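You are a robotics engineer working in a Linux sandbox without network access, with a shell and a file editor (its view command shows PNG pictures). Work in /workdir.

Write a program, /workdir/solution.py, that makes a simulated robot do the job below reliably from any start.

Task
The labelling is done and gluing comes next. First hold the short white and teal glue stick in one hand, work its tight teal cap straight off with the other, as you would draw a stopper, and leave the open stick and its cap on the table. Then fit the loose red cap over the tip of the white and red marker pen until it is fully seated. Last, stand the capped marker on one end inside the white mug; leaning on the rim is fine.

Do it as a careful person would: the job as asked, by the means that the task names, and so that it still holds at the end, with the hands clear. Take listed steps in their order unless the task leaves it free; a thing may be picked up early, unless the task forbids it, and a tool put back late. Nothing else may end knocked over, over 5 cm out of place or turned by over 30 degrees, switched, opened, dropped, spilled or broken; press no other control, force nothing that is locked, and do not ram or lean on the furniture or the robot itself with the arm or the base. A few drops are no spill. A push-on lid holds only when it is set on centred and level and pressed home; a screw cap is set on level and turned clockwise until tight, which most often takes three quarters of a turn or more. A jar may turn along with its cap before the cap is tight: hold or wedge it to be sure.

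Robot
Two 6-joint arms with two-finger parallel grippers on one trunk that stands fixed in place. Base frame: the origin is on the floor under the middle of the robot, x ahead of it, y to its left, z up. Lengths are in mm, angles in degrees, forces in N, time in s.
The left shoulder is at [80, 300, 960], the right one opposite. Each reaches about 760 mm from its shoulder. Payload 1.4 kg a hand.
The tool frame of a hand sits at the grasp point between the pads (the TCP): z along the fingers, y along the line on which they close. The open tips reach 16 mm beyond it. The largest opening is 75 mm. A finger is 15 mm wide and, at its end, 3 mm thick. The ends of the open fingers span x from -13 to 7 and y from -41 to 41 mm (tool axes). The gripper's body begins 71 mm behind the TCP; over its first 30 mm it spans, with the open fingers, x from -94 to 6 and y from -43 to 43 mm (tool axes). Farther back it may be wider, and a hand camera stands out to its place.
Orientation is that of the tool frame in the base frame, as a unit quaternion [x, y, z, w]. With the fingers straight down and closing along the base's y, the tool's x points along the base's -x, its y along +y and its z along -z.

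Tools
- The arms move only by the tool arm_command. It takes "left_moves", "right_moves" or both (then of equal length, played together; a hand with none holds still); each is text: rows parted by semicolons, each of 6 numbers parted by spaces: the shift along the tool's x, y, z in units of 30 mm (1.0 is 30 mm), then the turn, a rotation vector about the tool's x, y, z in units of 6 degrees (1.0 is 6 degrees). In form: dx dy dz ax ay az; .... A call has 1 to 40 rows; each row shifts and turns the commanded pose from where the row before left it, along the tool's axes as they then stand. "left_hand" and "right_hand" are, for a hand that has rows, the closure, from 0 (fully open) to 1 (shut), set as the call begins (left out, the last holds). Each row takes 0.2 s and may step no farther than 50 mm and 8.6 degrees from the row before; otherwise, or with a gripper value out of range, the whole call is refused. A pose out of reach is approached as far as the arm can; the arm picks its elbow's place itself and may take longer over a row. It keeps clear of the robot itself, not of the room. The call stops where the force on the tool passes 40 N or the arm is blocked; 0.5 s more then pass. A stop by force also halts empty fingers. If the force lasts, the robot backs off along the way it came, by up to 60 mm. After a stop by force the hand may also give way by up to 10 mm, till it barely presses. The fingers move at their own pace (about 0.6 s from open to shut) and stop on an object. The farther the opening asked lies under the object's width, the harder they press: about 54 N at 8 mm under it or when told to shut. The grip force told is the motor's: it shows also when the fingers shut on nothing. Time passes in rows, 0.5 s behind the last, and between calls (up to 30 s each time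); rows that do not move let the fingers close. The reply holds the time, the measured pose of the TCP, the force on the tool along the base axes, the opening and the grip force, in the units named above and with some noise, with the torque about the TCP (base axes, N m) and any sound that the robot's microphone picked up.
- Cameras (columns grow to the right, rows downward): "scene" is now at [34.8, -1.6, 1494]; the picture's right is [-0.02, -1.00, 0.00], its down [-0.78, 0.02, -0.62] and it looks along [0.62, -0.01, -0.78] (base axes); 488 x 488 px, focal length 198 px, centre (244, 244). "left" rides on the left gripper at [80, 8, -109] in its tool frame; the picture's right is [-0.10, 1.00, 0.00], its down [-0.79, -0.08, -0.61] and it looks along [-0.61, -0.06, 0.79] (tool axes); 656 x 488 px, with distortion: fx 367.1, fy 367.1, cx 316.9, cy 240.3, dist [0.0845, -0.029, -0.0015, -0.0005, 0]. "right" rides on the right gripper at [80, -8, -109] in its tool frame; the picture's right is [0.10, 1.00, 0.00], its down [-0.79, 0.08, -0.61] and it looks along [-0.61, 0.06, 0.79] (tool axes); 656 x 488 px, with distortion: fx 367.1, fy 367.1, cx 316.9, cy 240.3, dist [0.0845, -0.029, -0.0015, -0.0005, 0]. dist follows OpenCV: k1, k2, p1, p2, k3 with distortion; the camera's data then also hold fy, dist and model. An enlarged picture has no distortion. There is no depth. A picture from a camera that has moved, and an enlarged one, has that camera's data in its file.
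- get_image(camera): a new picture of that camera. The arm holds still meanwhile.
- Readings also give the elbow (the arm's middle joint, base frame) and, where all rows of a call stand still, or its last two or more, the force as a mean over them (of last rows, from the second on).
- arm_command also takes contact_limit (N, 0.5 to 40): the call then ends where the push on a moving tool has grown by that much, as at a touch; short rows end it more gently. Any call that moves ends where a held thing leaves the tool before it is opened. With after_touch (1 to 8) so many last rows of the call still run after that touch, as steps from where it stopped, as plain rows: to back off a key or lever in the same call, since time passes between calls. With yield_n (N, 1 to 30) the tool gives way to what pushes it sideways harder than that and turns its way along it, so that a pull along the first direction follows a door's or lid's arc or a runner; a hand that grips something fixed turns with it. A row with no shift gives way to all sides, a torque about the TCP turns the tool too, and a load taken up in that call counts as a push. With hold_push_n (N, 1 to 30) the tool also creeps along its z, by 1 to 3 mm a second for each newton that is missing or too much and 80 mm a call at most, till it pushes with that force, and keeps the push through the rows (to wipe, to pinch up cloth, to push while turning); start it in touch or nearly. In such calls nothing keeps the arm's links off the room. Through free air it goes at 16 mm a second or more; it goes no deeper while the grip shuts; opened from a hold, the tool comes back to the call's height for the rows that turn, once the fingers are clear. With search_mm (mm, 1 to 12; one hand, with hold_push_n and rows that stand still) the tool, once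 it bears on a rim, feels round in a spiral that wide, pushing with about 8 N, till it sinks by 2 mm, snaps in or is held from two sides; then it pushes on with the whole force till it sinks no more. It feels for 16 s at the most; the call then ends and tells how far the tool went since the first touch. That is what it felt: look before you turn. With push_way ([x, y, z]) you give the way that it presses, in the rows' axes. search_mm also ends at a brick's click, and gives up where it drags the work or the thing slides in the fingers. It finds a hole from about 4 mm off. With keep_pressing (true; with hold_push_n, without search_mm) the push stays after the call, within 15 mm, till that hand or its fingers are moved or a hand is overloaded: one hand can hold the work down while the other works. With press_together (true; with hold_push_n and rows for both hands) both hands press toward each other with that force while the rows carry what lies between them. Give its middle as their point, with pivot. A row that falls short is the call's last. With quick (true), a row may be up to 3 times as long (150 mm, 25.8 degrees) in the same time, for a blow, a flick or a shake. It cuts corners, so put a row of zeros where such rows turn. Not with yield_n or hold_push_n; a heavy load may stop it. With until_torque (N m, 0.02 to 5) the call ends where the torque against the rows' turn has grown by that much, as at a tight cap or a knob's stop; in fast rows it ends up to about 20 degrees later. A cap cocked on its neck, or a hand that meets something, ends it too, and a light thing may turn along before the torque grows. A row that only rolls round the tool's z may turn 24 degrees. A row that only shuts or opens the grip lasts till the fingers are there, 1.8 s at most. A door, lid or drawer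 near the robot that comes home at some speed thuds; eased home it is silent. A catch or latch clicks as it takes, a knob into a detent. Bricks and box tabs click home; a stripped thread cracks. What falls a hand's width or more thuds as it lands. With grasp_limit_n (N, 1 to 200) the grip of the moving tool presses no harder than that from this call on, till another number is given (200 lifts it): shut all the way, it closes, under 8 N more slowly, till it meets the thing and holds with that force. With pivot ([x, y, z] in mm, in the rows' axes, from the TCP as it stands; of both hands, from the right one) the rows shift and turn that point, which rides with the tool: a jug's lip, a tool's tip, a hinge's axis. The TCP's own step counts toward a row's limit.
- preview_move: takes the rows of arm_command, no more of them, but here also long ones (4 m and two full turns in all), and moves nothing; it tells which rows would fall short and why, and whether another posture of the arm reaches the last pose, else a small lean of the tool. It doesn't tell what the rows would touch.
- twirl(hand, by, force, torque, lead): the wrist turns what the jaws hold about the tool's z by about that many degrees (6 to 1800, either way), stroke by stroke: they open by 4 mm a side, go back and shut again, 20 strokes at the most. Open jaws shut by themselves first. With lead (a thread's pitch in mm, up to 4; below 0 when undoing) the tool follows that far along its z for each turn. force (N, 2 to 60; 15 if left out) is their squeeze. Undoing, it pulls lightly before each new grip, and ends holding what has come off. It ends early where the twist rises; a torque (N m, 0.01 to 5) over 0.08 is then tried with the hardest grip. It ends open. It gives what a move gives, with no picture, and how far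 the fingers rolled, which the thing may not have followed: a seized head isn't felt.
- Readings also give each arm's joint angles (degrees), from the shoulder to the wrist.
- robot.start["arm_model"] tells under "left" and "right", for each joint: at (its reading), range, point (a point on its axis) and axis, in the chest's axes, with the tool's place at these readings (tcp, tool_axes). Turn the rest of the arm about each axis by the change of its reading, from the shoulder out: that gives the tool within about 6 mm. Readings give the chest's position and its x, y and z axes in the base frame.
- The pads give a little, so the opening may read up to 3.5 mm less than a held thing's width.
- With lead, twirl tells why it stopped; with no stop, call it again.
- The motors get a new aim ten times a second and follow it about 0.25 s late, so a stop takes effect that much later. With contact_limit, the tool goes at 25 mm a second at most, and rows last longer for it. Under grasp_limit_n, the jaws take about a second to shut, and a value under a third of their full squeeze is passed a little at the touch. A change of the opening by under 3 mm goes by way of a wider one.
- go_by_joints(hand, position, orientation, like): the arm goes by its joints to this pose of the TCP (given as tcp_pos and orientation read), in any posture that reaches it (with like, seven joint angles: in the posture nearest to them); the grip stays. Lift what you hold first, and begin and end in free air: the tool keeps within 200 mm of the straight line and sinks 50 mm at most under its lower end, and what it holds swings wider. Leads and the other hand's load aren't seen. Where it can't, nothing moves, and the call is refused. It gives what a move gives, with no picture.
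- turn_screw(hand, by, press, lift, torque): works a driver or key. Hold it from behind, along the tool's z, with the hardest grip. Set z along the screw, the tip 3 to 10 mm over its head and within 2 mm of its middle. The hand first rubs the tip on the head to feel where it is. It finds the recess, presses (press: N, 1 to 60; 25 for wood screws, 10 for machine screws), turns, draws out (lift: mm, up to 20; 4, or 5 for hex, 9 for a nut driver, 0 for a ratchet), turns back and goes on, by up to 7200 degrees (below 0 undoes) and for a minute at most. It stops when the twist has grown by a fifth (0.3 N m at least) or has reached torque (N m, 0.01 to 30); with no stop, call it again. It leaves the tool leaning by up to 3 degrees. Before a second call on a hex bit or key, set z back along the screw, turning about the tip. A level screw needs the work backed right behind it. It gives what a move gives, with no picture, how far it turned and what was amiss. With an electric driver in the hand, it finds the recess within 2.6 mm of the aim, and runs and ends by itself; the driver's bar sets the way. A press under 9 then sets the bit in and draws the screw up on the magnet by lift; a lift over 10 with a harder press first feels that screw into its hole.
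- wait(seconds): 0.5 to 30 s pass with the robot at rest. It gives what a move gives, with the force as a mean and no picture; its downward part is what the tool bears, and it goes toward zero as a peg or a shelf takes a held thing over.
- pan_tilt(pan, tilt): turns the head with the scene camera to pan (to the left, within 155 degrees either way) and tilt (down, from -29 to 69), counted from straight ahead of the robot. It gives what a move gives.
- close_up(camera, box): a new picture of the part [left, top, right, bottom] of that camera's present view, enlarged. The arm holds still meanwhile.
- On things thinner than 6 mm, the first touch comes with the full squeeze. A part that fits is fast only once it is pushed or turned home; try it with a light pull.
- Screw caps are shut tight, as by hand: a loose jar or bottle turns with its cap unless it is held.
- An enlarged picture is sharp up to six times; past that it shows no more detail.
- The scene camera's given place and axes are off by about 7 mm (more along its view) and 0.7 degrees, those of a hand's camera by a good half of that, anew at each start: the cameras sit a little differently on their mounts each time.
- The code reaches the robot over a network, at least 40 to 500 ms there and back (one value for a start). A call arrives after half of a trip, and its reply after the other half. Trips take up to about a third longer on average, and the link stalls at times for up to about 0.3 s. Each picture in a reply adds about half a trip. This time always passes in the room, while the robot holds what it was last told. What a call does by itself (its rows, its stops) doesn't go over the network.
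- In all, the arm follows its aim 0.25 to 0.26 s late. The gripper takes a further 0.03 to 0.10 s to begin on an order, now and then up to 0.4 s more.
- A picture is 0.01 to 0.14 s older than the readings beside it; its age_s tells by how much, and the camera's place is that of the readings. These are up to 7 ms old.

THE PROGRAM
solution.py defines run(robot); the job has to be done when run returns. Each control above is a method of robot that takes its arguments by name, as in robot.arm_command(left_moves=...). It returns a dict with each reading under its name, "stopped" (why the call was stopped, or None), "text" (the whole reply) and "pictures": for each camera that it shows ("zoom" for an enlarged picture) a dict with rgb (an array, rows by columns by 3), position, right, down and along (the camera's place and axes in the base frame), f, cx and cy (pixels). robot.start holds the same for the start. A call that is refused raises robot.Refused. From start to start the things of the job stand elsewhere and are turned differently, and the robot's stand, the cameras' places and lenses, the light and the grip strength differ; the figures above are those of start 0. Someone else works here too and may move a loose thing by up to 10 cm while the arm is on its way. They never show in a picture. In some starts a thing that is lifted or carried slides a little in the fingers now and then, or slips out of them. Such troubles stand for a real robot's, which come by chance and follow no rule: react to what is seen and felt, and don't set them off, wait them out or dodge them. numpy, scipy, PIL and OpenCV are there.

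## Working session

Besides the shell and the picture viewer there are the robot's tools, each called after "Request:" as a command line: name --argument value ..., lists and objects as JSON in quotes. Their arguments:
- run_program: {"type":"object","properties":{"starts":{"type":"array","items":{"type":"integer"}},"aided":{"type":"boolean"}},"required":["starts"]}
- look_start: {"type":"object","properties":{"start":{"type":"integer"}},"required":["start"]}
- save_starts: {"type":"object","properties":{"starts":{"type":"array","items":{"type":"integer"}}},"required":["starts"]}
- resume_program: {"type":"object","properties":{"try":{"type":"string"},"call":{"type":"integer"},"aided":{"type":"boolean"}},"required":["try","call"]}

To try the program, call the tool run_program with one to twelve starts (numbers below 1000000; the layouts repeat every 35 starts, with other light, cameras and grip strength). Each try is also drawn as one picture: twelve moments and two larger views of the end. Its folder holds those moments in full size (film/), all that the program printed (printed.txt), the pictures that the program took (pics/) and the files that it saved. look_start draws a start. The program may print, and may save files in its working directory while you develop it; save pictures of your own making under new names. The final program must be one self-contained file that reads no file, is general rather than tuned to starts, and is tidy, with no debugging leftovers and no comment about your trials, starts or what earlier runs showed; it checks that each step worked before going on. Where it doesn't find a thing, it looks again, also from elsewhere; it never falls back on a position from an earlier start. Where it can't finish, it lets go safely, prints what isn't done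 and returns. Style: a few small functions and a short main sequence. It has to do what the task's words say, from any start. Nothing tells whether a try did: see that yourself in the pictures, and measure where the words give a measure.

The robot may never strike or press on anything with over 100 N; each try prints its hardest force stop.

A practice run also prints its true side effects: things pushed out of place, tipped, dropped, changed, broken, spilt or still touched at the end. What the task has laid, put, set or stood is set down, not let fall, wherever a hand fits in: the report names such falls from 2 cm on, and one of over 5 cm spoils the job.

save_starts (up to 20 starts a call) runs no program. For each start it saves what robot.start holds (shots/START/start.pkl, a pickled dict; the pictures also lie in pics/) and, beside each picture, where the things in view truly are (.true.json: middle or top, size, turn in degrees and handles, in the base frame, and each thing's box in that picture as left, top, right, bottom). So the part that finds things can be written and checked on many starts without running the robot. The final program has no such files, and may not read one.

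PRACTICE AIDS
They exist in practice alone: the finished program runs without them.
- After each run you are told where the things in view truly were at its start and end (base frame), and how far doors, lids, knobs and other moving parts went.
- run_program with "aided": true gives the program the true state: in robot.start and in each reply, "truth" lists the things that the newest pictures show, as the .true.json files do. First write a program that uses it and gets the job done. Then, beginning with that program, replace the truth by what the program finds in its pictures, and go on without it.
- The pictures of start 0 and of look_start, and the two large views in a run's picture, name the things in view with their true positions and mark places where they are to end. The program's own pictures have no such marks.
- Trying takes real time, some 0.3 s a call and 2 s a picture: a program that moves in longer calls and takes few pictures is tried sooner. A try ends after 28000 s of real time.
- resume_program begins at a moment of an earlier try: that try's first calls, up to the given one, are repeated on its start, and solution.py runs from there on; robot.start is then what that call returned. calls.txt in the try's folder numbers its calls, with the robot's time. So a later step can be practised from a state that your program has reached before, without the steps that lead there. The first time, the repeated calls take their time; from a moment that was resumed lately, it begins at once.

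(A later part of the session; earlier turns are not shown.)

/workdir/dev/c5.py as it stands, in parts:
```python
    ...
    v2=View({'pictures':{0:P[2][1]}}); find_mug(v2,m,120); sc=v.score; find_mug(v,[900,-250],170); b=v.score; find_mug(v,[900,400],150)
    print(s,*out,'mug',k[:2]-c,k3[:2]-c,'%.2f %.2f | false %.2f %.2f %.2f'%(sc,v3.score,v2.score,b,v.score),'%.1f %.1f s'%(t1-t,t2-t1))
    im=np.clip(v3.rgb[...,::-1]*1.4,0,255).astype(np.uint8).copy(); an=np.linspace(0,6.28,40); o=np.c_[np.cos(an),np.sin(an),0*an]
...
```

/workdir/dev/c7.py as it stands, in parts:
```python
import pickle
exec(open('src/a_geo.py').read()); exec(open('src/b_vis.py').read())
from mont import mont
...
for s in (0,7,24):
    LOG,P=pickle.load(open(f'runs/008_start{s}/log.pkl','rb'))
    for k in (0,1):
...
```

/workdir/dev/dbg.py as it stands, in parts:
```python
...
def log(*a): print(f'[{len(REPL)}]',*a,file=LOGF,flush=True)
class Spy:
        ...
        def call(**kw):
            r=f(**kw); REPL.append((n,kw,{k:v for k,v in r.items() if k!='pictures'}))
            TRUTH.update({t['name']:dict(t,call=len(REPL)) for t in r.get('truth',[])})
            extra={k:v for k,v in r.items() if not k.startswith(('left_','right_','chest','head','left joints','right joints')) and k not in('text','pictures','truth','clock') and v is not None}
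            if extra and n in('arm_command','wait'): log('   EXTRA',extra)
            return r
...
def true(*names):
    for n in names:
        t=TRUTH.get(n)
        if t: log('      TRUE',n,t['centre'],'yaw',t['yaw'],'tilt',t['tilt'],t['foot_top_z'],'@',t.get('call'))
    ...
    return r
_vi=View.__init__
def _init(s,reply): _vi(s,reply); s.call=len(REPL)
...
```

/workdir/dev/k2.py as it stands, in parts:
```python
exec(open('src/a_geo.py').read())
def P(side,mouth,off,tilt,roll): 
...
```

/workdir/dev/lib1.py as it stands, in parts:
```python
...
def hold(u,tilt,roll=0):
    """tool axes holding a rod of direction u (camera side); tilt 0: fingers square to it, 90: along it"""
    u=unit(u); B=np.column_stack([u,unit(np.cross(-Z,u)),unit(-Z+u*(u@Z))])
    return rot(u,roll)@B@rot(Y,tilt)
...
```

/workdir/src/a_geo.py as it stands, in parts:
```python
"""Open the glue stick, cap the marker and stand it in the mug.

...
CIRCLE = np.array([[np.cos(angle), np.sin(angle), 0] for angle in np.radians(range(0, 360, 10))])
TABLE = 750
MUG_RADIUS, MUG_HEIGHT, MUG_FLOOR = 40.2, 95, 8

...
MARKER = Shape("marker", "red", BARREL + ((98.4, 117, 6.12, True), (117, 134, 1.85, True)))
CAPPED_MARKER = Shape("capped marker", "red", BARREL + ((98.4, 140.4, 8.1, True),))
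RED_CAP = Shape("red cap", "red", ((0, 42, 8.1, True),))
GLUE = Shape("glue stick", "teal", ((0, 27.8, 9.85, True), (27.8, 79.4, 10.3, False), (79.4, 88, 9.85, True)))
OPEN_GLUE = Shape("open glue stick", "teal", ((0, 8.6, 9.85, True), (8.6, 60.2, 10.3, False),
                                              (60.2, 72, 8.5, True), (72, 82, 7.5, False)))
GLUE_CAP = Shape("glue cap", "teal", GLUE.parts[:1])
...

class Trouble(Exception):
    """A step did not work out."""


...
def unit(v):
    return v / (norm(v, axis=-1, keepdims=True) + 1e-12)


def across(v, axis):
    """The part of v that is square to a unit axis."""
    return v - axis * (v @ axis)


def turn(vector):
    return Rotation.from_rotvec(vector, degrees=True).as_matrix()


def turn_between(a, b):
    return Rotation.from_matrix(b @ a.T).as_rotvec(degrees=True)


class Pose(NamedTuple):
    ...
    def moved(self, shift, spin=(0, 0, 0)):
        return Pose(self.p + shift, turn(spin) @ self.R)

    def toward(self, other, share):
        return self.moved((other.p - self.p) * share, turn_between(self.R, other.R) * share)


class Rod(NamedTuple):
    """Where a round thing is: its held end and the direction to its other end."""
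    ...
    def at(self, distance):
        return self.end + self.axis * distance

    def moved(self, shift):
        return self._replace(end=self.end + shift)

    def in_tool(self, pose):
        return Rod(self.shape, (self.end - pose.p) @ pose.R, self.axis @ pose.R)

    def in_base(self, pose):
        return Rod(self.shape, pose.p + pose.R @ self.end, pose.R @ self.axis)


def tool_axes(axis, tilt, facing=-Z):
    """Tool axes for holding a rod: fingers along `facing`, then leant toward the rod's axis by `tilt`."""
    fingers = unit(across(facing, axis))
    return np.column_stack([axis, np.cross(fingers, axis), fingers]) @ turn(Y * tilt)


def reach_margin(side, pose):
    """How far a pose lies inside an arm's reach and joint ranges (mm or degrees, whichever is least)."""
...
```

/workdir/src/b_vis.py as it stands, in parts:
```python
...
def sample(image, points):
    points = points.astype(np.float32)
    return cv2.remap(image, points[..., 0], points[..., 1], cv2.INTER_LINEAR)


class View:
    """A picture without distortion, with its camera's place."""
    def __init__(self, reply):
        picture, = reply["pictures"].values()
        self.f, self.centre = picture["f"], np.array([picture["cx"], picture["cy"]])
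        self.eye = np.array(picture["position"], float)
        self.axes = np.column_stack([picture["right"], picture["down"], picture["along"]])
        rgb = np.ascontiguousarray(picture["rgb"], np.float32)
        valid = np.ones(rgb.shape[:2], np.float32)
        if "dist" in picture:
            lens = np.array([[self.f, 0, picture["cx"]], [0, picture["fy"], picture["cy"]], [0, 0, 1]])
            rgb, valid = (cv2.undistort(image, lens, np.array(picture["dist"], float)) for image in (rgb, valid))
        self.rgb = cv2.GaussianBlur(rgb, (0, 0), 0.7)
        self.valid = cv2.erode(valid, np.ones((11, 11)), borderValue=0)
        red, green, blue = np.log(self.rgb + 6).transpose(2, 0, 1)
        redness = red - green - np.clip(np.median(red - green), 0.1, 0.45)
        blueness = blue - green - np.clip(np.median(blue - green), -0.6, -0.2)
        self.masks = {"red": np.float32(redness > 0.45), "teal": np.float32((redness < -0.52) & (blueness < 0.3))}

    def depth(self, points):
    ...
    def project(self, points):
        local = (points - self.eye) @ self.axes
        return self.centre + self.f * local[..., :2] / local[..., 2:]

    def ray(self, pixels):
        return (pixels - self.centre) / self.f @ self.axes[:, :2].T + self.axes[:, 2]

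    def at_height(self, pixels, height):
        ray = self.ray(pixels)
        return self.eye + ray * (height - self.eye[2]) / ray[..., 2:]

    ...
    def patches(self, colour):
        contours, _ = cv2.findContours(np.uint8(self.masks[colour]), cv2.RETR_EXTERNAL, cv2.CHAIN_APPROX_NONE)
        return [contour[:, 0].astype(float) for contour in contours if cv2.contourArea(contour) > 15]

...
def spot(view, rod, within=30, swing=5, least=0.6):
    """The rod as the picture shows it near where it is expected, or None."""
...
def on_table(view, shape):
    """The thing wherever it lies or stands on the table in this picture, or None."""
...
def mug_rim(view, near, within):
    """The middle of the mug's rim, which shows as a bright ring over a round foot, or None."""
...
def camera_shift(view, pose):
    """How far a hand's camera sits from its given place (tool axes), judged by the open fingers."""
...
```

View /workdir/v/m.png

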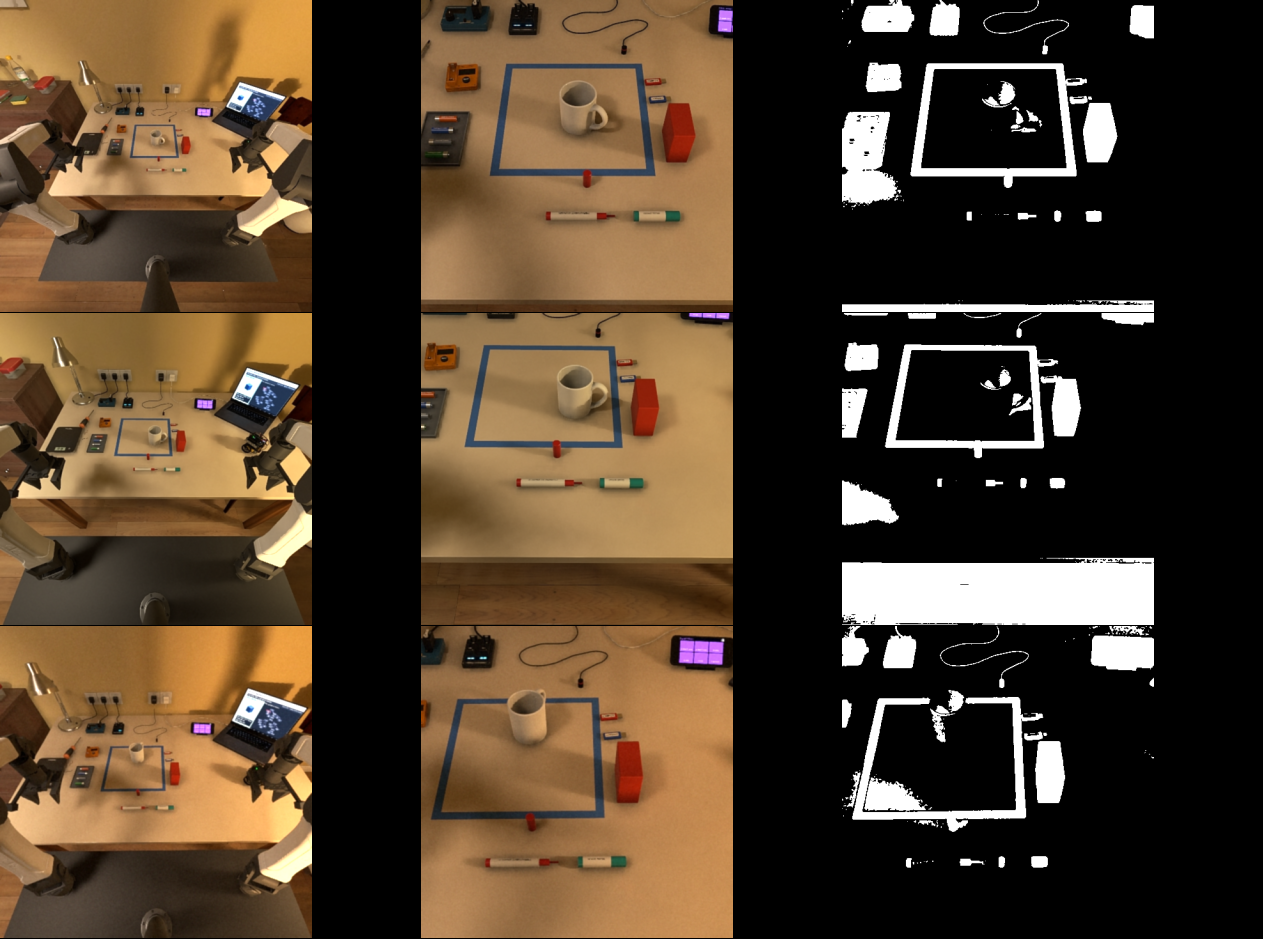

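```bash
cd /workdir && python - <<'EOF'
s=open('src/b_vis.py').read()
s=s.replace('''        self.masks = {"red": np.float32(redness > 0.45), "teal": np.float32((redness < -0.52) & (blueness < 0.3))}
''','''        odd = (np.hypot(redness, blueness) > 0.35) | (green < np.median(green) - 0.9)
        self.masks = {"red": np.float32(redness > 0.45), "teal": np.float32((redness < -0.52) & (blueness < 0.3)),
                      "not table": np.float32(odd)}
''')
open('src/b_vis.py','w').write(s)
s=open('src/a_geo.py').read()
s=s.replace('''

class Trouble''','''# Balls that cover a hand with half-open fingers and its camera: x, y, z, radius (tool frame).
HAND_BALLS = np.array([[-4, 26, 3, 12], [-4, -26, 3, 12], [-25, 25, -40, 25], [-25, -25, -40, 25],
                       [-44, 0, -105, 55], [-44, 0, -170, 50], [80, 0, -115, 32]])


class Trouble''')
open('src/a_geo.py','w').write(s)
EOF
cat > src/c_hand.py <<'EOF'
# ---------------------------------------------------------------- moving

class Hand:
    """One arm: its measured pose, the pose that it is told to hold (aim) and what it carries (load)."""

    def __init__(self, robot, name, side):
        self.robot, self.name, self.side = robot, name, side
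        self.heard = ""
        self.read(robot.wait(seconds=0.5))
        self.aim = self.pose
        self.mount = self.load = None

    def read(self, reply):
        self.pose = Pose(np.array(reply[self.name + "_tcp_pos"], float),
                         Rotation.from_quat(reply[self.name + "_orientation"]).as_matrix())
        self.gap = reply[self.name + "_finger_gap"]
        self.heard += str(reply.get("heard") or "")

    @property
    def held(self):
        return self.load.in_base(self.pose)

    def outward(self, point):
        return unit(across(point - [60, 300 * self.side, 0], Z))

    def placing(self, rod, facing=-Z):
        """The pose that brings the load to where this rod is, with the fingers toward `facing`."""
        R = tool_axes(rod.axis, 0, facing) @ tool_axes(self.load.axis, 0, Z).T
        return Pose(rod.end - R @ self.load.end, R)

    def look(self):
        self.read(self.robot.wait(seconds=0.5))
        view = View(self.robot.get_image(camera=self.name))
        p, R = self.pose
        if self.mount is None:
            self.mount = Pose((view.eye - p) @ R + camera_shift(view, self.pose), R.T @ view.axes)
        view.eye, view.axes = p + R @ self.mount.p, R @ self.mount.R
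        return view

    def check_load(self):
        """Make sure that the load is still there, and see how it sits in the fingers."""
        rod = spot(self.look(), self.held, least=0.3)
        if abs(self.gap - 2 * self.load.radius) > 5:
            raise Trouble(f"the {self.name} hand does not hold the {self.load.shape.name}")
        if rod:
            self.load = rod.in_tool(self.pose)

    def grip(self, gap):
        self.read(self.robot.arm_command(**{self.name + "_moves": "; ".join(["0 0 0 0 0 0"] * 5),
                                            self.name + "_hand": 1 - gap / 75}))

    def release(self):
        self.grip(self.gap + 5)
        self.grip(OPEN)
        self.load = None

    def go(self, pose, step=30):
        move({self: pose}, step)

    def nudge(self, pose):
        """Move by what is missing to a pose, keeping the lead that the soft joints need."""
        self.go(self.aim.moved(pose.p - self.pose.p, turn_between(self.pose.R, pose.R)), 10)

    def settle(self, pose, tries=3):
        for _ in range(tries):
            if norm(pose.p - self.pose.p) > 1.5 or norm(turn_between(self.pose.R, pose.R)) > 1.5:
                self.nudge(pose)

    def circle(self, axis, radii):
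        """Circle round the aim, to work the joints' friction loose or to feel for an opening."""
        up = unit(across(Z, axis))
        play({self: [self.aim.moved(turn(axis * 60 * i) @ up * radius) for i, radius in enumerate(radii)]})

    def lower(self, farthest, way=-Z):
        """Lower the load until it rests on something and the arm stops following. Returns how far it went."""
        start, lags = self.pose.p, []
        while len(lags) < 2 or lags[-1] < min(lags[-4:]) + 5:
            if 4 * len(lags) > farthest + 15:
                raise Trouble(f"the {self.load.shape.name} met nothing to rest on")
            self.go(self.aim.moved(way * 4))
            lags.append((self.aim.p - self.pose.p) @ way)
        self.go(self.aim.moved(-way * 7))
        return (self.pose.p - start) @ way


def play(paths):
    """Run one hand or both through lists of poses, in one call."""
    moves = {}
    for hand, path in paths.items():
        rows = [np.r_[(b.p - a.p) @ a.R / 30, turn_between(a.R, b.R) @ a.R / 6]
                for a, b in zip([hand.aim] + path, path + path[-1:])]
        moves[hand.name + "_moves"] = "; ".join(" ".join(f"{value:.5f}" for value in row) for row in rows)
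    reply = hand.robot.arm_command(**moves)
    for hand, path in paths.items():
        hand.read(reply)
        fell_short = any(key.startswith(hand.name + " hand") for key in reply)
        hand.aim = hand.pose if fell_short or reply["stopped"] else path[-1]
    if reply["stopped"]:
        raise Trouble(f"a move ended early: {reply['stopped']}")


def move(goals, step=30):
    """Take one hand or both straight to their goals, `step` mm a row."""
    count = max(max(norm(goal.p - hand.aim.p) / step, norm(turn_between(hand.aim.R, goal.R)) / 6)
                for hand, goal in goals.items())
    count = int(min(np.ceil(count - 0.001), 39))
    if count:
        play({hand: [hand.aim.toward(goal, (i + 1) / count) for i in range(count)] for hand, goal in goals.items()})


def travel(goals):
    """Take one hand or both to their goals, above all that stands on the table."""
    def raised(pose):
        return pose.moved(Z * max(TRAVEL_HEIGHT - pose.p[2], 0))

    move({hand: raised(hand.aim) for hand in goals}, 20)
    move({hand: raised(goal) for hand, goal in goals.items()})
    move(goals, 20)


EOF
cat > src/d_bench.py <<'EOF'
# ---------------------------------------------------------------- the table

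class Bench:
    """The robot at the table, with its latest overview of what is there."""

    def __init__(self, robot):
        self.robot = robot
        self.hands = self.left, self.right = Hand(robot, "left", 1), Hand(robot, "right", -1)
        robot.pan_tilt(pan=0, tilt=55)
        self.scene = View(robot.get_image(camera="scene"))
        self.survey()
        for hand in self.hands:
            hand.look()
            hand.grip(OPEN)

    def zoom(self, point, half):
        size = min(half * self.scene.f / self.scene.depth(point), 200)
        middle = np.clip(self.scene.project(point), size, len(self.scene.rgb) - size)
        return View(self.robot.close_up(camera="scene", box=[int(v) for v in np.r_[middle - size, middle + size]]))

    def park(self):
        travel({hand: Pose(np.array([480 if hand.load else 330, 420 * hand.side, 940]), tool_axes(-X, 0))
                for hand in self.hands})

    def survey(self):
        """With the hands aside, map the covered part of the table and what stands up from it."""
        self.park()
        view = self.overview = self.zoom(np.array([570, 0, TABLE]), 340)
        self.mug = mug_rim(view, (700, 50), 250)
        grid = np.mgrid[200:900:6, -450:450:6, TABLE:TABLE + 1].T[0]
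        pixels = view.project(grid)
        covered = [grid[sample((1 - view.masks["not table"]) * view.valid, pixels) < 0.5]]
        solid, standing = [np.zeros(3)], True
        for height in range(5, 100, 10):
            standing &= sample(view.masks["red"] + view.masks["teal"], view.project(grid + Z * height)) > 0.5
            solid.append(grid[standing] + Z * height)
        if self.mug is not None:
            covered += [self.mug - Z * MUG_HEIGHT + CIRCLE * radius for radius in (30, 70)]
            solid += [self.mug - Z * depth + CIRCLE * radius for depth, radius in ((0, 40), (20, 65), (50, 70), (80, 55))]
        self.covered, self.solid = cKDTree(np.vstack(covered)), cKDTree(np.vstack(solid))

    def views(self):
        """Pictures of the table: the overview, then closer ones, then from the hands."""
        self.survey()
        yield self.overview
        for x, y in product((400, 700), (0, 250, -250)):
            yield self.zoom(np.array([x, y, TABLE]), 190)
        for hand in self.hands:
            travel({hand: Pose(np.array([500, 200 * hand.side, 940]), tool_axes(-X, 0))})
            yield hand.look()
            yield self.zoom(np.array([500, 480 * hand.side, TABLE]), 230)

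    def find(self, shape):
        for view in self.views():
            rod = on_table(view, shape)
            if rod:
                along = np.clip((self.solid.data - rod.end) @ rod.axis, 0, rod.length)
                self.solid = cKDTree(self.solid.data[norm(self.solid.data - rod.at(along[:, None]), axis=1) > 35])
                return rod
        raise Trouble(f"the {shape.name} is nowhere to be seen")

    def find_mug(self):
        for view in self.views():
            rim = mug_rim(view, (700, 50), 330) if self.mug is None else self.mug
            if rim is not None:
                return rim
        raise Trouble("the mug is nowhere to be seen")

    def room(self, rod):
        """How much bare table lies round a rod's place."""
        return self.covered.query([[x, y, TABLE] for x, y, _ in (rod.end, rod.middle, rod.at(rod.length))])[0].min()

    def ease(self, hand, pose):
        """How well a pose lies within reach and clear of other things; below zero it does not."""
        gaps = self.solid.query(pose.p + HAND_BALLS[:, :3] @ pose.R.T)[0] - HAND_BALLS[:, 3]
        return min(reach_margin(hand.side, pose), gaps.min() / 3)


# ---------------------------------------------------------------- taking and laying down

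def stands(rod):
    return rod.axis[2] < -0.7


def end_grasp(rod, facing=-Z, tilt=30):
    """The hold near a rod's end that leaves its other end free to work on."""
    depth = 0 if stands(rod) else 6.5
    return Pose(rod.at(25 if rod.length > 50 else 11) - unit(across(facing, rod.axis)) * depth,
                tool_axes(rod.axis, tilt, facing))


def working_grasps(hand, rod):
    if stands(rod):
        return [end_grasp(rod._replace(axis=-Z), turn(Z * yaw) @ hand.outward(rod.end), tilt)
                for tilt, yaw in product((55, 49), (0, 20, -20, 40, -40))]
    return [end_grasp(rod).moved(0, Z * skew) for skew in (0, 6, -6, 12, -12)]


def plain_grasps(hand, rod):
    if stands(rod):
        return working_grasps(hand, rod)
    return [Pose(rod.at(rod.length * share) + Z * 8, tool_axes(rod.axis * way, tilt))
            for share, tilt, way in product((0.45, 0.25, 0.65), (0, 20, -20), (1, -1))]


def easiest(bench, hands, rod, grasps):
    """The first grasp that is easy enough, or else the easiest: its ease, hand and pose."""
    options = [(min(bench.ease(hand, pose), bench.ease(hand, pose.moved(Z * 75)), 4), hand, pose)
               for hand in hands for pose in grasps(hand, rod)]
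    return max(options, key=lambda option: option[0])


def close_in(hand, rod, grasp, back):
    """From 75 mm `back` of a grasp, go in by the hand's camera and take hold."""
    wanted = rod.in_tool(grasp)
    where = -wanted.end @ wanted.axis
    for distance, within in ((30, 50), (0, 15), (None, 10)):
        seen = spot(hand.look(), rod, within, least=0.4)
        if not seen or norm(seen.middle - rod.middle) > within or seen.axis @ rod.axis < 0.96:
            raise Trouble(f"the {rod.shape.name} is not where it was")
        spin = 0 * Z if stands(rod) else np.degrees(np.cross(grasp.R @ wanted.axis, seen.axis))
        rod, grasp = seen, grasp.moved(0, spin)
        grasp = grasp.moved(rod.at(where) - wanted.in_base(grasp).at(where))
        if distance is not None:
            hand.settle(grasp.moved(back * distance))
    if norm(grasp.p - hand.pose.p) > 3:
        hand.settle(grasp, 2)
    hand.grip(0)
    hand.load = wanted
    hand.check_load()


def take(hand, rod, grasp):
    travel({hand: grasp.moved(Z * 75)})
    close_in(hand, rod, grasp, Z)
    hand.go(hand.aim.moved(Z * 60), 12)
    hand.check_load()


def fetch(bench, hand, shape):
    """Get a thing into a hand by its end. If it lies badly for that, lay it somewhere better first."""
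    if hand.load and hand.load.shape is shape:
        return
    rod = bench.find(shape)
    ease, _, grasp = easiest(bench, [hand], rod, working_grasps)
    if ease < 1:
        ease, helper, grasp = easiest(bench, [free for free in bench.hands if not free.load], rod, plain_grasps)
        if ease < -2:
            raise Trouble(f"no hand gets at the {shape.name}")
        take(helper, rod, grasp)
        lay_down(bench, helper, hand)
        rod = bench.find(shape)
        _, _, grasp = easiest(bench, [hand], rod, working_grasps)
    take(hand, rod, grasp)


def free_place(bench, hand, next_hand):
    """The pose that sets a hand's load on bare table, handy for `next_hand`."""
    load, options = hand.load, []
    for x, y, yaw in product(range(260, 620, 20), range(-260, 270, 40), (0, 40)):
        point = np.array([x, y, TABLE])
        if load.length < 50 and load.axis[2] > 0.64:
            rod, facing = Rod(load.shape, point + Z * load.length, -Z), hand.outward(point)
        else:
            axis = turn(Z * (180 + (90 - yaw) * next_hand.side)) @ X
            rod, facing = Rod(load.shape, point + Z * load.radius - axis * load.length / 2, axis), -Z
        pose = hand.placing(rod, facing)
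        next_pose = end_grasp(rod, next_hand.outward(point), 55) if stands(rod) else end_grasp(rod)
        ease = min((bench.room(rod) - 35) / 3, bench.ease(hand, pose), bench.ease(next_hand, next_pose), 12)
        options.append((ease - np.hypot(x - 400, y - 120 * next_hand.side) / 100 - yaw / 40, pose))
    return max(options, key=lambda option: option[0])[1]


def lay_down(bench, hand, next_hand):
    bench.survey()
    hand.check_load()
    travel({hand: free_place(bench, hand, next_hand).moved(Z * 28)})
    hand.check_load()
    hand.lower(60)
    hand.release()
    hand.go(hand.aim.moved(Z * 60), 12)


EOF
cat > src/e_job.py <<'EOF'
# ---------------------------------------------------------------- working with both hands

def meeting_poses(bench, left_pose):
    """Where the hands work face to face; left_pose gives the left one's pose for the right one's rod."""
    left, right = bench.hands
    options = []
    for x, y in product(range(370, 520, 20), range(-190, -60, 20)):
        rod = Rod(right.load.shape, np.array([x, y, WORK_HEIGHT]), Y)
        poses = {right: right.placing(rod, FACING[-1]), left: left_pose(rod)}
        ease = min(bench.ease(hand, pose.moved(Y * play)) for hand, pose in poses.items() for play in (-40, 0, 40))
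        behind = bench.overview.project(rod.end + np.mgrid[-35:36:5, -20:120:5, 0:1].T[0])
        red_behind = sample(bench.overview.masks["red"], behind).mean()
        options.append((min(ease, 10) - 100 * red_behind + x / 200, poses))
    return max(options, key=lambda option: option[0])[1]


def strain(lined_up, way, sound):
    """Push the hands together (or pull them apart) ever harder, keeping them in line, until the sound."""
    for hand in lined_up:
        hand.heard = ""
    start = {hand: hand.pose.p for hand in lined_up}
    for _ in range(30):
        drift = across(sum(hand.pose.p - pose.p for hand, pose in lined_up.items()) / 2, way)
        move({hand: hand.aim.moved(-3 * hand.side * way - drift, 1.3 * turn_between(hand.pose.R, pose.R))
              for hand, pose in lined_up.items()}, 3)
        gone = sum(-hand.side * way @ (hand.pose.p - start[hand]) for hand in lined_up)
        if sound in hand.heard or gone > 60:
            break
    return sound in hand.heard


def open_glue(bench):
    left, right = bench.hands
    if left.load:
        lay_down(bench, left, right)
    fetch(bench, right, GLUE)

    def body(glue):
        return Rod(OPEN_GLUE, glue.at(glue.length), -glue.axis)

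    poses = meeting_poses(bench, lambda glue: end_grasp(body(glue), FACING[1]))
    travel({right: poses[right], left: poses[left].moved(Y * 120 - FACING[1] * 75)})
    right.check_load()
    grasp = end_grasp(body(right.held), FACING[1])
    left.go(grasp.moved(-FACING[1] * 75), 20)
    close_in(left, right.held, grasp, -FACING[1])
    lined_up, axis = {hand: hand.pose for hand in bench.hands}, right.held.axis
    popped = strain(lined_up, -axis, "pop")
    if not popped:
        raise Trouble("the glue cap did not come off")
    left.load, right.load = body(left.load), right.load._replace(shape=GLUE_CAP)
    move({hand: pose.moved(axis * 70 * hand.side) for hand, pose in lined_up.items()}, 10)


def put_away_glue(bench):
    """Set both parts of the glue stick down."""
    for hand in bench.hands:
        if hand.load:
            lay_down(bench, hand, hand)


def misfit(bench):
    """How the marker's neck lies to the cap's mouth, from two cameras: offset, turn and gap."""
    left, right = bench.hands
    sides, offsets, angles = [], [], []
    for view in (right.look(), bench.zoom(right.held.at(60), 120)):
        cap, marker = (spot(view, hand.held, 40, least=0.25) for hand in (right, left))
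        if not (cap and marker):
            raise Trouble("the marker's tip and its cap are not both in sight")
        mouth, neck = cap.at(cap.length), marker.at(NECK)
        side = unit(np.cross(mouth - view.eye, cap.axis))
        sides.append(unit(across(side, right.held.axis)))
        offsets.append(side @ (neck - mouth))
        angles.append(unit(np.cross(neck - view.eye, marker.axis)) @ cap.axis)
    axis = right.held.axis
    offset, angle = (np.linalg.solve(sides + [axis], values + [0]) for values in (offsets, angles))
    gap = (view.ray(view.project(neck)) - view.ray(view.project(mouth))) @ axis * view.depth(right.held.middle)
    return offset, np.degrees(np.cross(axis, angle)), gap


def line_up(bench, gap_wanted):
    """Bring the cap's mouth in line with the marker, at a distance from its neck. Returns the error found."""
    right = bench.right
    offset, spin, gap = misfit(bench)
    lever = right.held.at(right.load.length + gap) - right.pose.p
    axis = turn(spin) @ right.held.axis
    shift = offset + lever - turn(spin) @ lever + axis * (gap - gap_wanted)
    start, aim = right.pose, right.aim.moved(shift, spin)
    if gap > NIB - 3 > gap_wanted:
        for share in np.linspace(0, 1, 7):
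            right.nudge(start.moved(shift - axis * (gap - gap_wanted) * (1 - share), spin))
    right.go(aim, 4)
    right.circle(axis, np.linspace(8, 0, 24))
    return max(norm(offset), norm(spin))


def enter_neck(bench):
    """Feel the cap on to the marker's neck. Returns the poses at which the two were in line."""
    right = bench.right
    for _ in range(4):
        if line_up(bench, NIB + 8) < 6:
            break
    for _ in range(3):
        line_up(bench, 7)
        lined_up, axis, aim = {hand: hand.pose for hand in bench.hands}, right.held.axis, right.aim
        right.go(aim.moved(axis * 14), 3)
        right.circle(axis, np.r_[np.linspace(3, 9, 38), 0])
        right.circle(axis, np.linspace(9, 0, 39))
        right.go(aim.moved(axis * 29), 3)
        bench.left.read(bench.robot.wait(seconds=0.5))
        if misfit(bench)[2] < -5:
            return lined_up
        right.go(aim, 3)
        right.circle(axis, np.linspace(8, 0, 24))
        bench.left.read(bench.robot.wait(seconds=0.5))
    raise Trouble("the cap does not go over the marker's neck")


def cap_marker(bench):
    left, right = bench.hands
    fetch(bench, right, RED_CAP)
    fetch(bench, left, MARKER)
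    poses = meeting_poses(bench, lambda cap: left.placing(Rod(MARKER, cap.at(cap.length + NECK), -Y), FACING[1]))
    travel({right: poses[right].moved(-Y * 55), left: poses[left].moved(Y * 60)})
    for hand in bench.hands:
        hand.check_load()
    cap = right.held
    left.go(left.placing(Rod(MARKER, cap.at(cap.length) + Y * (NECK + 55), -Y), FACING[1]), 10)
    for hand in bench.hands:
        hand.circle(Y, np.linspace(8, 0, 24))
    lined_up = enter_neck(bench)
    snapped = strain(lined_up, right.held.axis, "snap")
    move({hand: Pose(hand.pose.p, pose.R) for hand, pose in lined_up.items()}, 5)
    if not snapped or misfit(bench)[2] > -15:
        raise Trouble("the red cap did not snap home")
    left.load = left.load._replace(shape=CAPPED_MARKER)
    right.release()
    right.go(right.aim.moved(-right.pose.R[:, 2] * 70), 12)


# ---------------------------------------------------------------- the mug

def over_mug(bench, hand, rim):
    """The most upright place for the marker, cap down just over the mug, from which the hand can lower it in."""
    options = []
    for lean, yaw in product(range(0, 30, 5), (0, -15, 15)):
        facing = turn(Z * yaw) @ hand.outward(rim)
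        axis = unit(facing * np.tan(np.radians(lean)) - Z)
        bottom = rim + axis * (MUG_HEIGHT - MUG_FLOOR) / 2 / -axis[2] - Z * (MUG_HEIGHT - MUG_FLOOR) / 2
        pose = hand.placing(Rod(CAPPED_MARKER, bottom - axis * hand.load.length, axis), facing)
        poses = [pose, pose.moved(-axis * MUG_DESCENT)]
        options.append((min(*(reach_margin(hand.side, pose) for pose in poses), 18), poses[1]))
    return max(options, key=lambda option: option[0])[1]


def stand_in_mug(bench):
    hand = bench.left
    fetch(bench, hand, CAPPED_MARKER)
    rim = bench.find_mug()
    hand.check_load()
    pose = over_mug(bench, hand, rim)
    planned = hand.load.in_base(pose)
    hand.go(hand.aim.moved(Z * max(pose.p[2] - hand.aim.p[2], 0)))
    hand.go(pose.moved(Z * 15))

    def watch():
        view = bench.zoom(rim + Z * 50, 140)
        seen = mug_rim(view, rim, 12)
        if seen is None:
            raise Trouble("the mug is not where it was")
        return view, seen

    for _ in range(5):
        hand.check_load()
        view, seen = watch()
        marker = spot(view, hand.held, 60, least=0.3)
        if not marker:
            raise Trouble("the marker is not in sight over the mug")
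        height = hand.held.at(marker.length)[2] - SAG
        miss = planned.at(marker.length) + seen - rim - view.at_height(view.project(marker.at(marker.length)), height)
        if norm(miss[:2]) < 4:
            break
        hand.settle(hand.pose.moved(miss))
    gone = hand.lower(MUG_DESCENT + 40, planned.axis)
    watch()
    if gone < MUG_DESCENT - 35:
        raise Trouble("the marker did not go down into the mug")
    hand.release()
    hand.go(hand.aim.moved(-hand.pose.R[:, 2] * 100), 10)
    bench.park()
    view, seen = watch()
    tops = [view.at_height(patch, TABLE + 135) for patch in view.patches("red")]
    if not any(norm((top - seen)[:, :2], axis=1).min() < 70 for top in tops):
        raise Trouble("the marker does not show in the mug")


# ---------------------------------------------------------------- the job

STEPS = (("open the glue stick", open_glue),
         ("leave the glue stick and its cap on the table", put_away_glue),
         ("cap the marker", cap_marker),
         ("stand the marker in the mug", stand_in_mug))


def recover(bench):
    """Find out what the hands still hold and get them clear."""
    reply = bench.robot.wait(seconds=1)
    for hand in bench.hands:
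        hand.read(reply)
        if hand.gap < 8:
            hand.release()


def attempt(bench, step, tries=4):
    for _ in range(tries):
        try:
            recover(bench)
            step(bench)
            return True
        except (Trouble, bench.robot.Refused) as trouble:
            print("Trouble:", trouble)
    return False


def run(robot):
    bench = Bench(robot)
    for index, (_, step) in enumerate(STEPS):
        if not attempt(bench, step):
            print("Not done:", "; ".join(words for words, _ in STEPS[index:]))
            return
    print("Done.")
EOF
python - <<'EOF'
s=open('/workdir/src/a_geo.py').read()
s=s.replace("TABLE = 750\n","TABLE, WORK_HEIGHT, TRAVEL_HEIGHT = 750, 860, 900\nOPEN = 45\nMUG_DESCENT, SAG = 120, 8\nNECK, NIB = 117, 17\nFACING = {1: np.array([0.82, 0, -0.57]), -1: np.array([-0.21, 0, -0.98])}\n")
open('/workdir/src/a_geo.py','w').write(s)
s=open('/workdir/dev/dbg.py').read()
s=s.replace("_vi=View.__init__","""def _wrap(name,after=()):
    f=globals()[name]
    def wrapper(*a,**k):
        r=f(*a,**k); log('  ',name.upper(),r if not isinstance(r,dict) else [v.p for v in r.values()]); true(*after); return r
    globals()[name]=wrapper
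_wrap('misfit',('marker pen','marker pen cap')); _wrap('mug_rim',('marker pen cap','mug')); _wrap('meeting_poses'); _wrap('strain')
_cl=Hand.check_load
def _check(s): _cl(s); log('   LOAD',s.name,s.load.shape.name,s.load.end,s.load.axis,'gap',s.gap,'held mid',s.held.middle)
Hand.check_load=_check
_print=print
def print(*a,**k):
    if 'file' not in k: log('PRINT',*a); a=(f'[{len(REPL)}]',)+a
    _print(*a,**k)
_vi=View.__init__""")
open('/workdir/dev/dbg.py','w').write(s)
EOF
cat > build.sh <<'EOF'
#!/bin/sh
cd /workdir; cat src/[a-e]_*.py "$@" > solution.py; python -m py_compile solution.py; rm -rf __pycache__
EOF
chmod +x build.sh; ./build.sh dev/dbg.py
cat > dev/p1.py <<'EOF'
import pickle,json,time,glob
for f in sorted(glob.glob('src/*.py')): exec(open(f).read())
np.set_printoptions(precision=1,suppress=True,linewidth=200)
for s in (0,2,3,7,9,11,12,13,16,24,29,31):
    LOG,P=pickle.load(open(f'runs/008_start{s}/log.pkl','rb'))
    b=Bench.__new__(Bench); b.park=lambda:0; b.zoom=lambda *a:View({'pictures':{0:P[1][1]}})
    L,R=Hand.__new__(Hand),Hand.__new__(Hand); L.side,R.side=1,-1; b.hands=b.left,b.right=L,R
    out=[s]; t=time.time()
    for h,sh in ((R,GLUE),(R,RED_CAP),(L,MARKER)):
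        rod=b.find(sh); e,_,g=easiest(b,[h],rod,working_grasps); h.load=rod.in_tool(g); out+=['|','%.0f'%e,h.load.axis.round(2).tolist()]
        if sh is GLUE:
            p=meeting_poses(b,lambda g:end_grasp(Rod(OPEN_GLUE,g.at(88),-g.axis),FACING[1])); out+=[p[R].p[:2].round(),[round(b.ease(h,q)) for h,q in p.items()],round(b.ease(L,p[L].moved(-FACING[1]*75)))]
            R.load=R.load._replace(shape=GLUE_CAP); t1=time.time(); out+=[free_place(b,R,R).p[:2].round()]; t1=time.time()-t1
    p=meeting_poses(b,lambda cap: L.placing(Rod(MARKER, cap.at(cap.length + NECK), -Y), FACING[1])); out+=[p[R].p[:2].round(),[round(b.ease(h,q)) for h,q in p.items()]]
    L.load=L.load._replace(shape=CAPPED_MARKER); q=over_mug(b,L,b.mug); out+=['mug',L.load.in_base(q).axis,round(reach_margin(1,q)),'m',rod.middle[:2].round(),'%.1f %.1f'%(time.time()-t,t1)]
    print(*out)
EOF
python dev/p1.py
```

```text
0 | 4 [0.87, 0.0, 0.5] [511. -85.] [15, 10] 7 [ 340. -129.] | 4 [0.57, -0.0, 0.82] | 4 [0.87, 0.0, 0.5] [ 490. -119.] [9, 12] mug [ 0.1 -0.  -1. ] 43 m [431.  -4.] 3.9 0.2
2 | 4 [0.87, -0.0, 0.5] [431. -85.] [13, 6] 2 [ 360. -129.] | 4 [0.56, -0.0, 0.83] | 4 [0.87, 0.0, 0.5] [ 430. -119.] [23, 10] mug [ 0.  0. -1.] 48 m [420. 113.] 3.0 0.2
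3 | 4 [0.87, 0.0, 0.5] [491. -85.] [15, 9] 6 [ 400. -129.] | 4 [0.57, 0.0, 0.82] | 4 [0.87, 0.0, 0.5] [490. -99.] [19, 14] mug [ 0.2 -0.  -1. ] 37 m [485.  46.] 3.4 0.2
7 | 4 [0.87, -0.0, 0.5] [511. -85.] [15, 10] 7 [ 420. -129.] | -7 [0.65, 0.0, 0.76] | 4 [0.87, 0.0, 0.5] [ 510. -119.] [18, 13] mug [ 0.2 -0.1 -1. ] 35 m [538.  59.] 3.4 0.2
9 | 4 [0.86, 0.1, 0.5] [471. -45.] [15, 11] 8 [ 400. -129.] | -12 [0.65, -0.01, 0.76] | 4 [0.87, 0.0, 0.5] [470. -99.] [18, 13] mug [-0.  0. -1.] 38 m [478. 152.] 2.6 0.2
11 | 4 [0.87, -0.0, 0.5] [471. -65.] [10, 9] 6 [ 460. -209.] | 4 [0.56, -0.01, 0.83] | 4 [0.87, -0.0, 0.5] [ 410. -119.] [21, 9] mug [ 0. -0. -1.] 36 m [384.  46.] 3.1 0.2
12 | 4 [0.87, 0.0, 0.5] [511. -65.] [12, 10] 8 [ 440. -209.] | 4 [0.57, 0.01, 0.82] | 4 [0.87, 0.0, 0.5] [ 410. -119.] [17, 9] mug [ 0.2 -0.1 -1. ] 51 m [379.  18.] 3.1 0.2
13 | 4 [0.86, 0.1, 0.5] [491. -45.] [16, 11] 9 [ 400. -129.] | -21 [0.64, -0.0, 0.77] | 4 [0.87, -0.0, 0.5] [490. -99.] [19, 14] mug [ 0.3 -0.  -0.9] 51 m [483. 160.] 2.6 0.2
16 | 4 [0.87, 0.0, 0.5] [ 511. -145.] [12, 7] 4 [ 400. -129.] | 4 [0.56, -0.0, 0.83] | 4 [0.86, -0.1, 0.5] [ 490. -179.] [18, 15] mug [ 0.3 -0.1 -0.9] 59 m [490. -35.] 3.5 0.2
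24 | 4 [0.87, -0.0, 0.5] [411. -85.] [12, 5] 1 [ 400. -169.] | 4 [0.57, -0.01, 0.82] | 4 [0.87, 0.0, 0.5] [ 410. -119.] [22, 9] mug [ 0.1 -0.  -1. ] 38 m [386. 106.] 2.8 0.2
29 | 4 [0.87, -0.0, 0.5] [511. -85.] [15, 10] 7 [ 380. -129.] | 4 [0.56, -0.01, 0.83] | 4 [0.86, -0.1, 0.5] [ 470. -179.] [20, 15] mug [ 0.2 -0.1 -1. ] 33 m [472. -44.] 3.6 0.2
31 | 4 [0.86, 0.1, 0.5] [451. -45.] [14, 10] 7 [ 400. -129.] | 0 [0.66, 0.01, 0.75] | 4 [0.87, -0.0, 0.5] [450. -99.] [19, 12] mug [ 0.2 -0.  -1. ] 33 m [447. 158.] 2.9 0.2
```

Request:
run_program --starts '[0,9,24,31]' --aided true

```text
start 0: the program ran to its end; ended at 80 s after 67 calls; force stops 0; side effects: glue stick was pushed out of place; glue stick is still touched; glue stick/cap is still touched; picture: runs/016_start0/film.png
truly, at the start (base frame, mm): glue stick middle [430.0, -141.0, 760.0], turned 0.0 degrees; marker pen middle [431.0, 3.0, 758.0], turned 0.0 degrees; mug middle [667.0, -6.0, 797.0], turned -126.0 degrees; rechargeable cell middle [579.0, 310.0, 760.0], turned -90.0 degrees; rechargeable cell middle [613.0, 310.0, 760.0], turned 90.0 degrees; left robot wheel middle [570.0, -594.0, 779.0], turned to -0.0 degrees (shut 0.0, open 360.0); cell tray middle [630.0, 310.0, 755.0], turned -90.0 degrees; glue stick cap middle [430.0, -174.0, 760.0], turned 0.0 degrees; rechargeable cell middle [647.0, 310.0, 760.0], turned -90.0 degrees; wheeled robot middle [590.0, -647.0, 814.0], turned -140.0 degrees
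truly, at the end (base frame, mm): glue stick middle [513.0, -67.0, 867.0], turned 0.0 degrees; marker pen middle [431.0, 3.0, 758.0], turned 0.0 degrees; mug middle [667.0, -6.0, 797.0], turned -126.0 degrees; glue stick cap middle [514.0, -100.0, 868.0], turned 0.0 degrees; marker pen cap middle [510.0, -10.0, 771.0], turned -90.0 degrees; obstacle block middle [610.0, -202.0, 795.0], turned 0.0 degrees; blue usb stick middle [748.0, -186.0, 754.0], turned -174.0 degrees; red usb stick middle [808.0, -181.0, 754.0], turned -174.0 degrees; rechargeable cell middle [579.0, 310.0, 760.0], turned -90.0 degrees; robot charging connector middle [920.0, -110.0, 760.0], turned -90.0 degrees; rechargeable cell middle [613.0, 310.0, 760.0], turned 90.0 degrees; cell tray middle [630.0, 310.0, 755.0], turned -90.0 degrees; rechargeable cell middle [647.0, 310.0, 760.0], turned -90.0 degrees; rechargeable cell middle [681.0, 310.0, 760.0], turned 90.0 degrees
truly, parts that move: left robot wheel turns from 0 (shut) to 360 (open) degrees: -0 at the start, -0 to -0 on the way, -0 at the end; scale tare button slides from 0 (shut) to 2 (open) mm: -0 at the start, -0 to -0 on the way, -0 at the end; test button slides from 0 (shut) to 2 (open) mm: -0 at the start, -0 to -0 on the way, -0 at the end
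[40] Trouble: the glue stick is not where it was
[49] Trouble: the glue stick is not where it was
[58] Trouble: the glue stick is not where it was
[67] Trouble: the glue stick is not where it was
[67] Not done: open the glue stick; leave the glue stick and its cap on the table; cap the marker; stand the marker in the mug

start 9: the program ran to its end; ended at 82 s after 72 calls; force stops 0; side effects: glue stick is still touched; glue stick/cap is still touched; picture: runs/016_start9/film.png
truly, at the start (base frame, mm): glue stick middle [480.0, 9.0, 760.0], turned 0.0 degrees; marker pen middle [481.0, 153.0, 758.0], turned 0.0 degrees; mug middle [697.0, 148.0, 797.0], turned 89.0 degrees; glue stick cap middle [480.0, -24.0, 760.0], turned 0.0 degrees; wheeled robot middle [640.0, -497.0, 814.0], turned -140.0 degrees; obstacle block middle [660.0, -52.0, 795.0], turned 0.0 degrees; marker pen cap middle [560.0, 140.0, 771.0], turned -90.0 degrees
truly, at the end (base frame, mm): glue stick middle [467.0, -61.0, 862.0], turned 1.0 degrees; marker pen middle [481.0, 153.0, 758.0], turned 0.0 degrees; mug middle [697.0, 148.0, 797.0], turned 89.0 degrees; glue stick cap middle [468.0, -93.0, 866.0], turned 1.0 degrees; obstacle block middle [660.0, -52.0, 795.0], turned 0.0 degrees; marker pen cap middle [560.0, 140.0, 771.0], turned -90.0 degrees; blue usb stick middle [799.0, -36.0, 754.0], turned -174.0 degrees; red usb stick middle [859.0, -31.0, 754.0], turned -174.0 degrees
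truly, parts that move: scale tare button slides from 0 (shut) to 2 (open) mm: -0 at the start, -0 to -0 on the way, -0 at the end; left robot wheel turns from 0 (shut) to 360 (open) degrees: -0 at the start, -0 to -0 on the way, -0 at the end
[45] Trouble: the glue stick is not where it was
[54] Trouble: the glue stick is not where it was
[63] Trouble: the glue stick is not where it was
[72] Trouble: the glue stick is not where it was
[72] Not done: open the glue stick; leave the glue stick and its cap on the table; cap the marker; stand the marker in the mug

start 24: the program ran to its end; ended at 141 s after 86 calls; force stops 0; side effects: glue stick is still touched; glue stick/cap is still touched; picture: runs/016_start24/film.png
truly, at the start (base frame, mm): glue stick middle [380.0, -41.0, 760.0], turned 0.0 degrees; marker pen middle [381.0, 103.0, 758.0], turned 0.0 degrees; mug middle [729.0, 100.0, 797.0], turned -25.0 degrees; rechargeable cell middle [529.0, 410.0, 760.0], turned -90.0 degrees; marker pen cap middle [460.0, 90.0, 771.0], turned -90.0 degrees; cell tray middle [580.0, 410.0, 755.0], turned -90.0 degrees; left robot wheel middle [521.0, -494.0, 779.0], turned to -0.0 degrees (shut 0.0, open 360.0); glue stick cap middle [380.0, -74.0, 760.0], turned 0.0 degrees; obstacle block middle [560.0, -102.0, 795.0], turned 0.0 degrees; rechargeable cell middle [631.0, 410.0, 760.0], turned 90.0 degrees; wheeled robot middle [540.0, -547.0, 814.0], turned -140.0 degrees; scale tare button middle [519.0, 560.0, 769.0], slid to -0.0 (shut 0.0, open 2.0); blue usb stick middle [699.0, -86.0, 754.0], turned -174.0 degrees; scale middle [605.0, 615.0, 759.0], turned -90.0 degrees; cell tester middle [768.0, 395.0, 764.0], turned -84.0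 degrees; red usb stick middle [759.0, -81.0, 754.0], turned -174.0 degrees
truly, at the end (base frame, mm): glue stick middle [411.0, -61.0, 862.0], turned -13.0 degrees; marker pen middle [381.0, 103.0, 758.0], turned 0.0 degrees; mug middle [729.0, 100.0, 797.0], turned -25.0 degrees; glue stick cap middle [411.0, -94.0, 865.0], turned -13.0 degrees; obstacle block middle [560.0, -102.0, 795.0], turned 0.0 degrees; marker pen cap middle [460.0, 90.0, 771.0], turned -90.0 degrees; blue usb stick middle [699.0, -86.0, 754.0], turned -174.0 degrees; red usb stick middle [759.0, -81.0, 754.0], turned -174.0 degrees
truly, parts that move: left robot wheel turns from 0 (shut) to 360 (open) degrees: -0 at the start, -0 to -0 on the way, -0 at the end; scale tare button slides from 0 (shut) to 2 (open) mm: -0 at the start, -0 to -0 on the way, -0 at the end
[32] Trouble: the right hand does not hold the glue stick
[68] Trouble: the glue stick is not where it was
[77] Trouble: the glue stick is not where it was
[86] Trouble: the glue stick is not where it was
[86] Not done: open the glue stick; leave the glue stick and its cap on the table; cap the marker; stand the marker in the mug

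start 31: the program ran to its end; ended at 84 s after 68 calls; force stops 0; side effects: glue stick is still touched; glue stick/cap is still touched; picture: runs/016_start31/film.png
truly, at the start (base frame, mm): glue stick middle [430.0, 9.0, 760.0], turned 0.0 degrees; marker pen middle [431.0, 153.0, 758.0], turned 0.0 degrees; mug middle [776.0, 184.0, 797.0], turned 6.0 degrees; left robot wheel middle [571.0, -444.0, 779.0], turned to -0.0 degrees (shut 0.0, open 360.0); wheeled robot middle [590.0, -497.0, 814.0], turned -140.0 degrees; robot power switch middle [606.0, -507.0, 846.0], slid to 7.0 (shut 0.0, open 7.0); glue stick cap middle [430.0, -24.0, 760.0], turned 0.0 degrees; obstacle block middle [610.0, -52.0, 795.0], turned 0.0 degrees; marker pen cap middle [510.0, 140.0, 771.0], turned -90.0 degrees
truly, at the end (base frame, mm): glue stick middle [450.0, -64.0, 863.0], turned 1.0 degrees; marker pen middle [431.0, 153.0, 758.0], turned 0.0 degrees; mug middle [776.0, 184.0, 797.0], turned 6.0 degrees; glue stick cap middle [451.0, -97.0, 865.0], turned 1.0 degrees; obstacle block middle [610.0, -52.0, 795.0], turned 0.0 degrees; marker pen cap middle [510.0, 140.0, 771.0], turned -90.0 degrees; blue usb stick middle [749.0, -36.0, 754.0], turned -174.0 degrees; red usb stick middle [809.0, -31.0, 754.0], turned -174.0 degrees
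truly, parts that move: left robot wheel turns from 0 (shut) to 360 (open) degrees: -0 at the start, -0 to -0 on the way, -0 at the end; robot power switch slides from 0 (shut) to 7 (open) mm: 7 at the start, 7 to 7 on the way, 7 at the end; scale tare button slides from 0 (shut) to 2 (open) mm: -0 at the start, -0 to -0 on the way, -0 at the end
[41] Trouble: the glue stick is not where it was
[50] Trouble: the glue stick is not where it was
[59] Trouble: the glue stick is not where it was
[68] Trouble: the glue stick is not where it was
[68] Not done: open the glue stick; leave the glue stick and its cap on the table; cap the marker; stand the marker in the mug
```

```bash
cd /workdir; tail -qn1 runs/016*/trace.txt
```

```text
[67] real 136 s
[86] real 191 s
[68] real 135 s
[72] real 137 s
```

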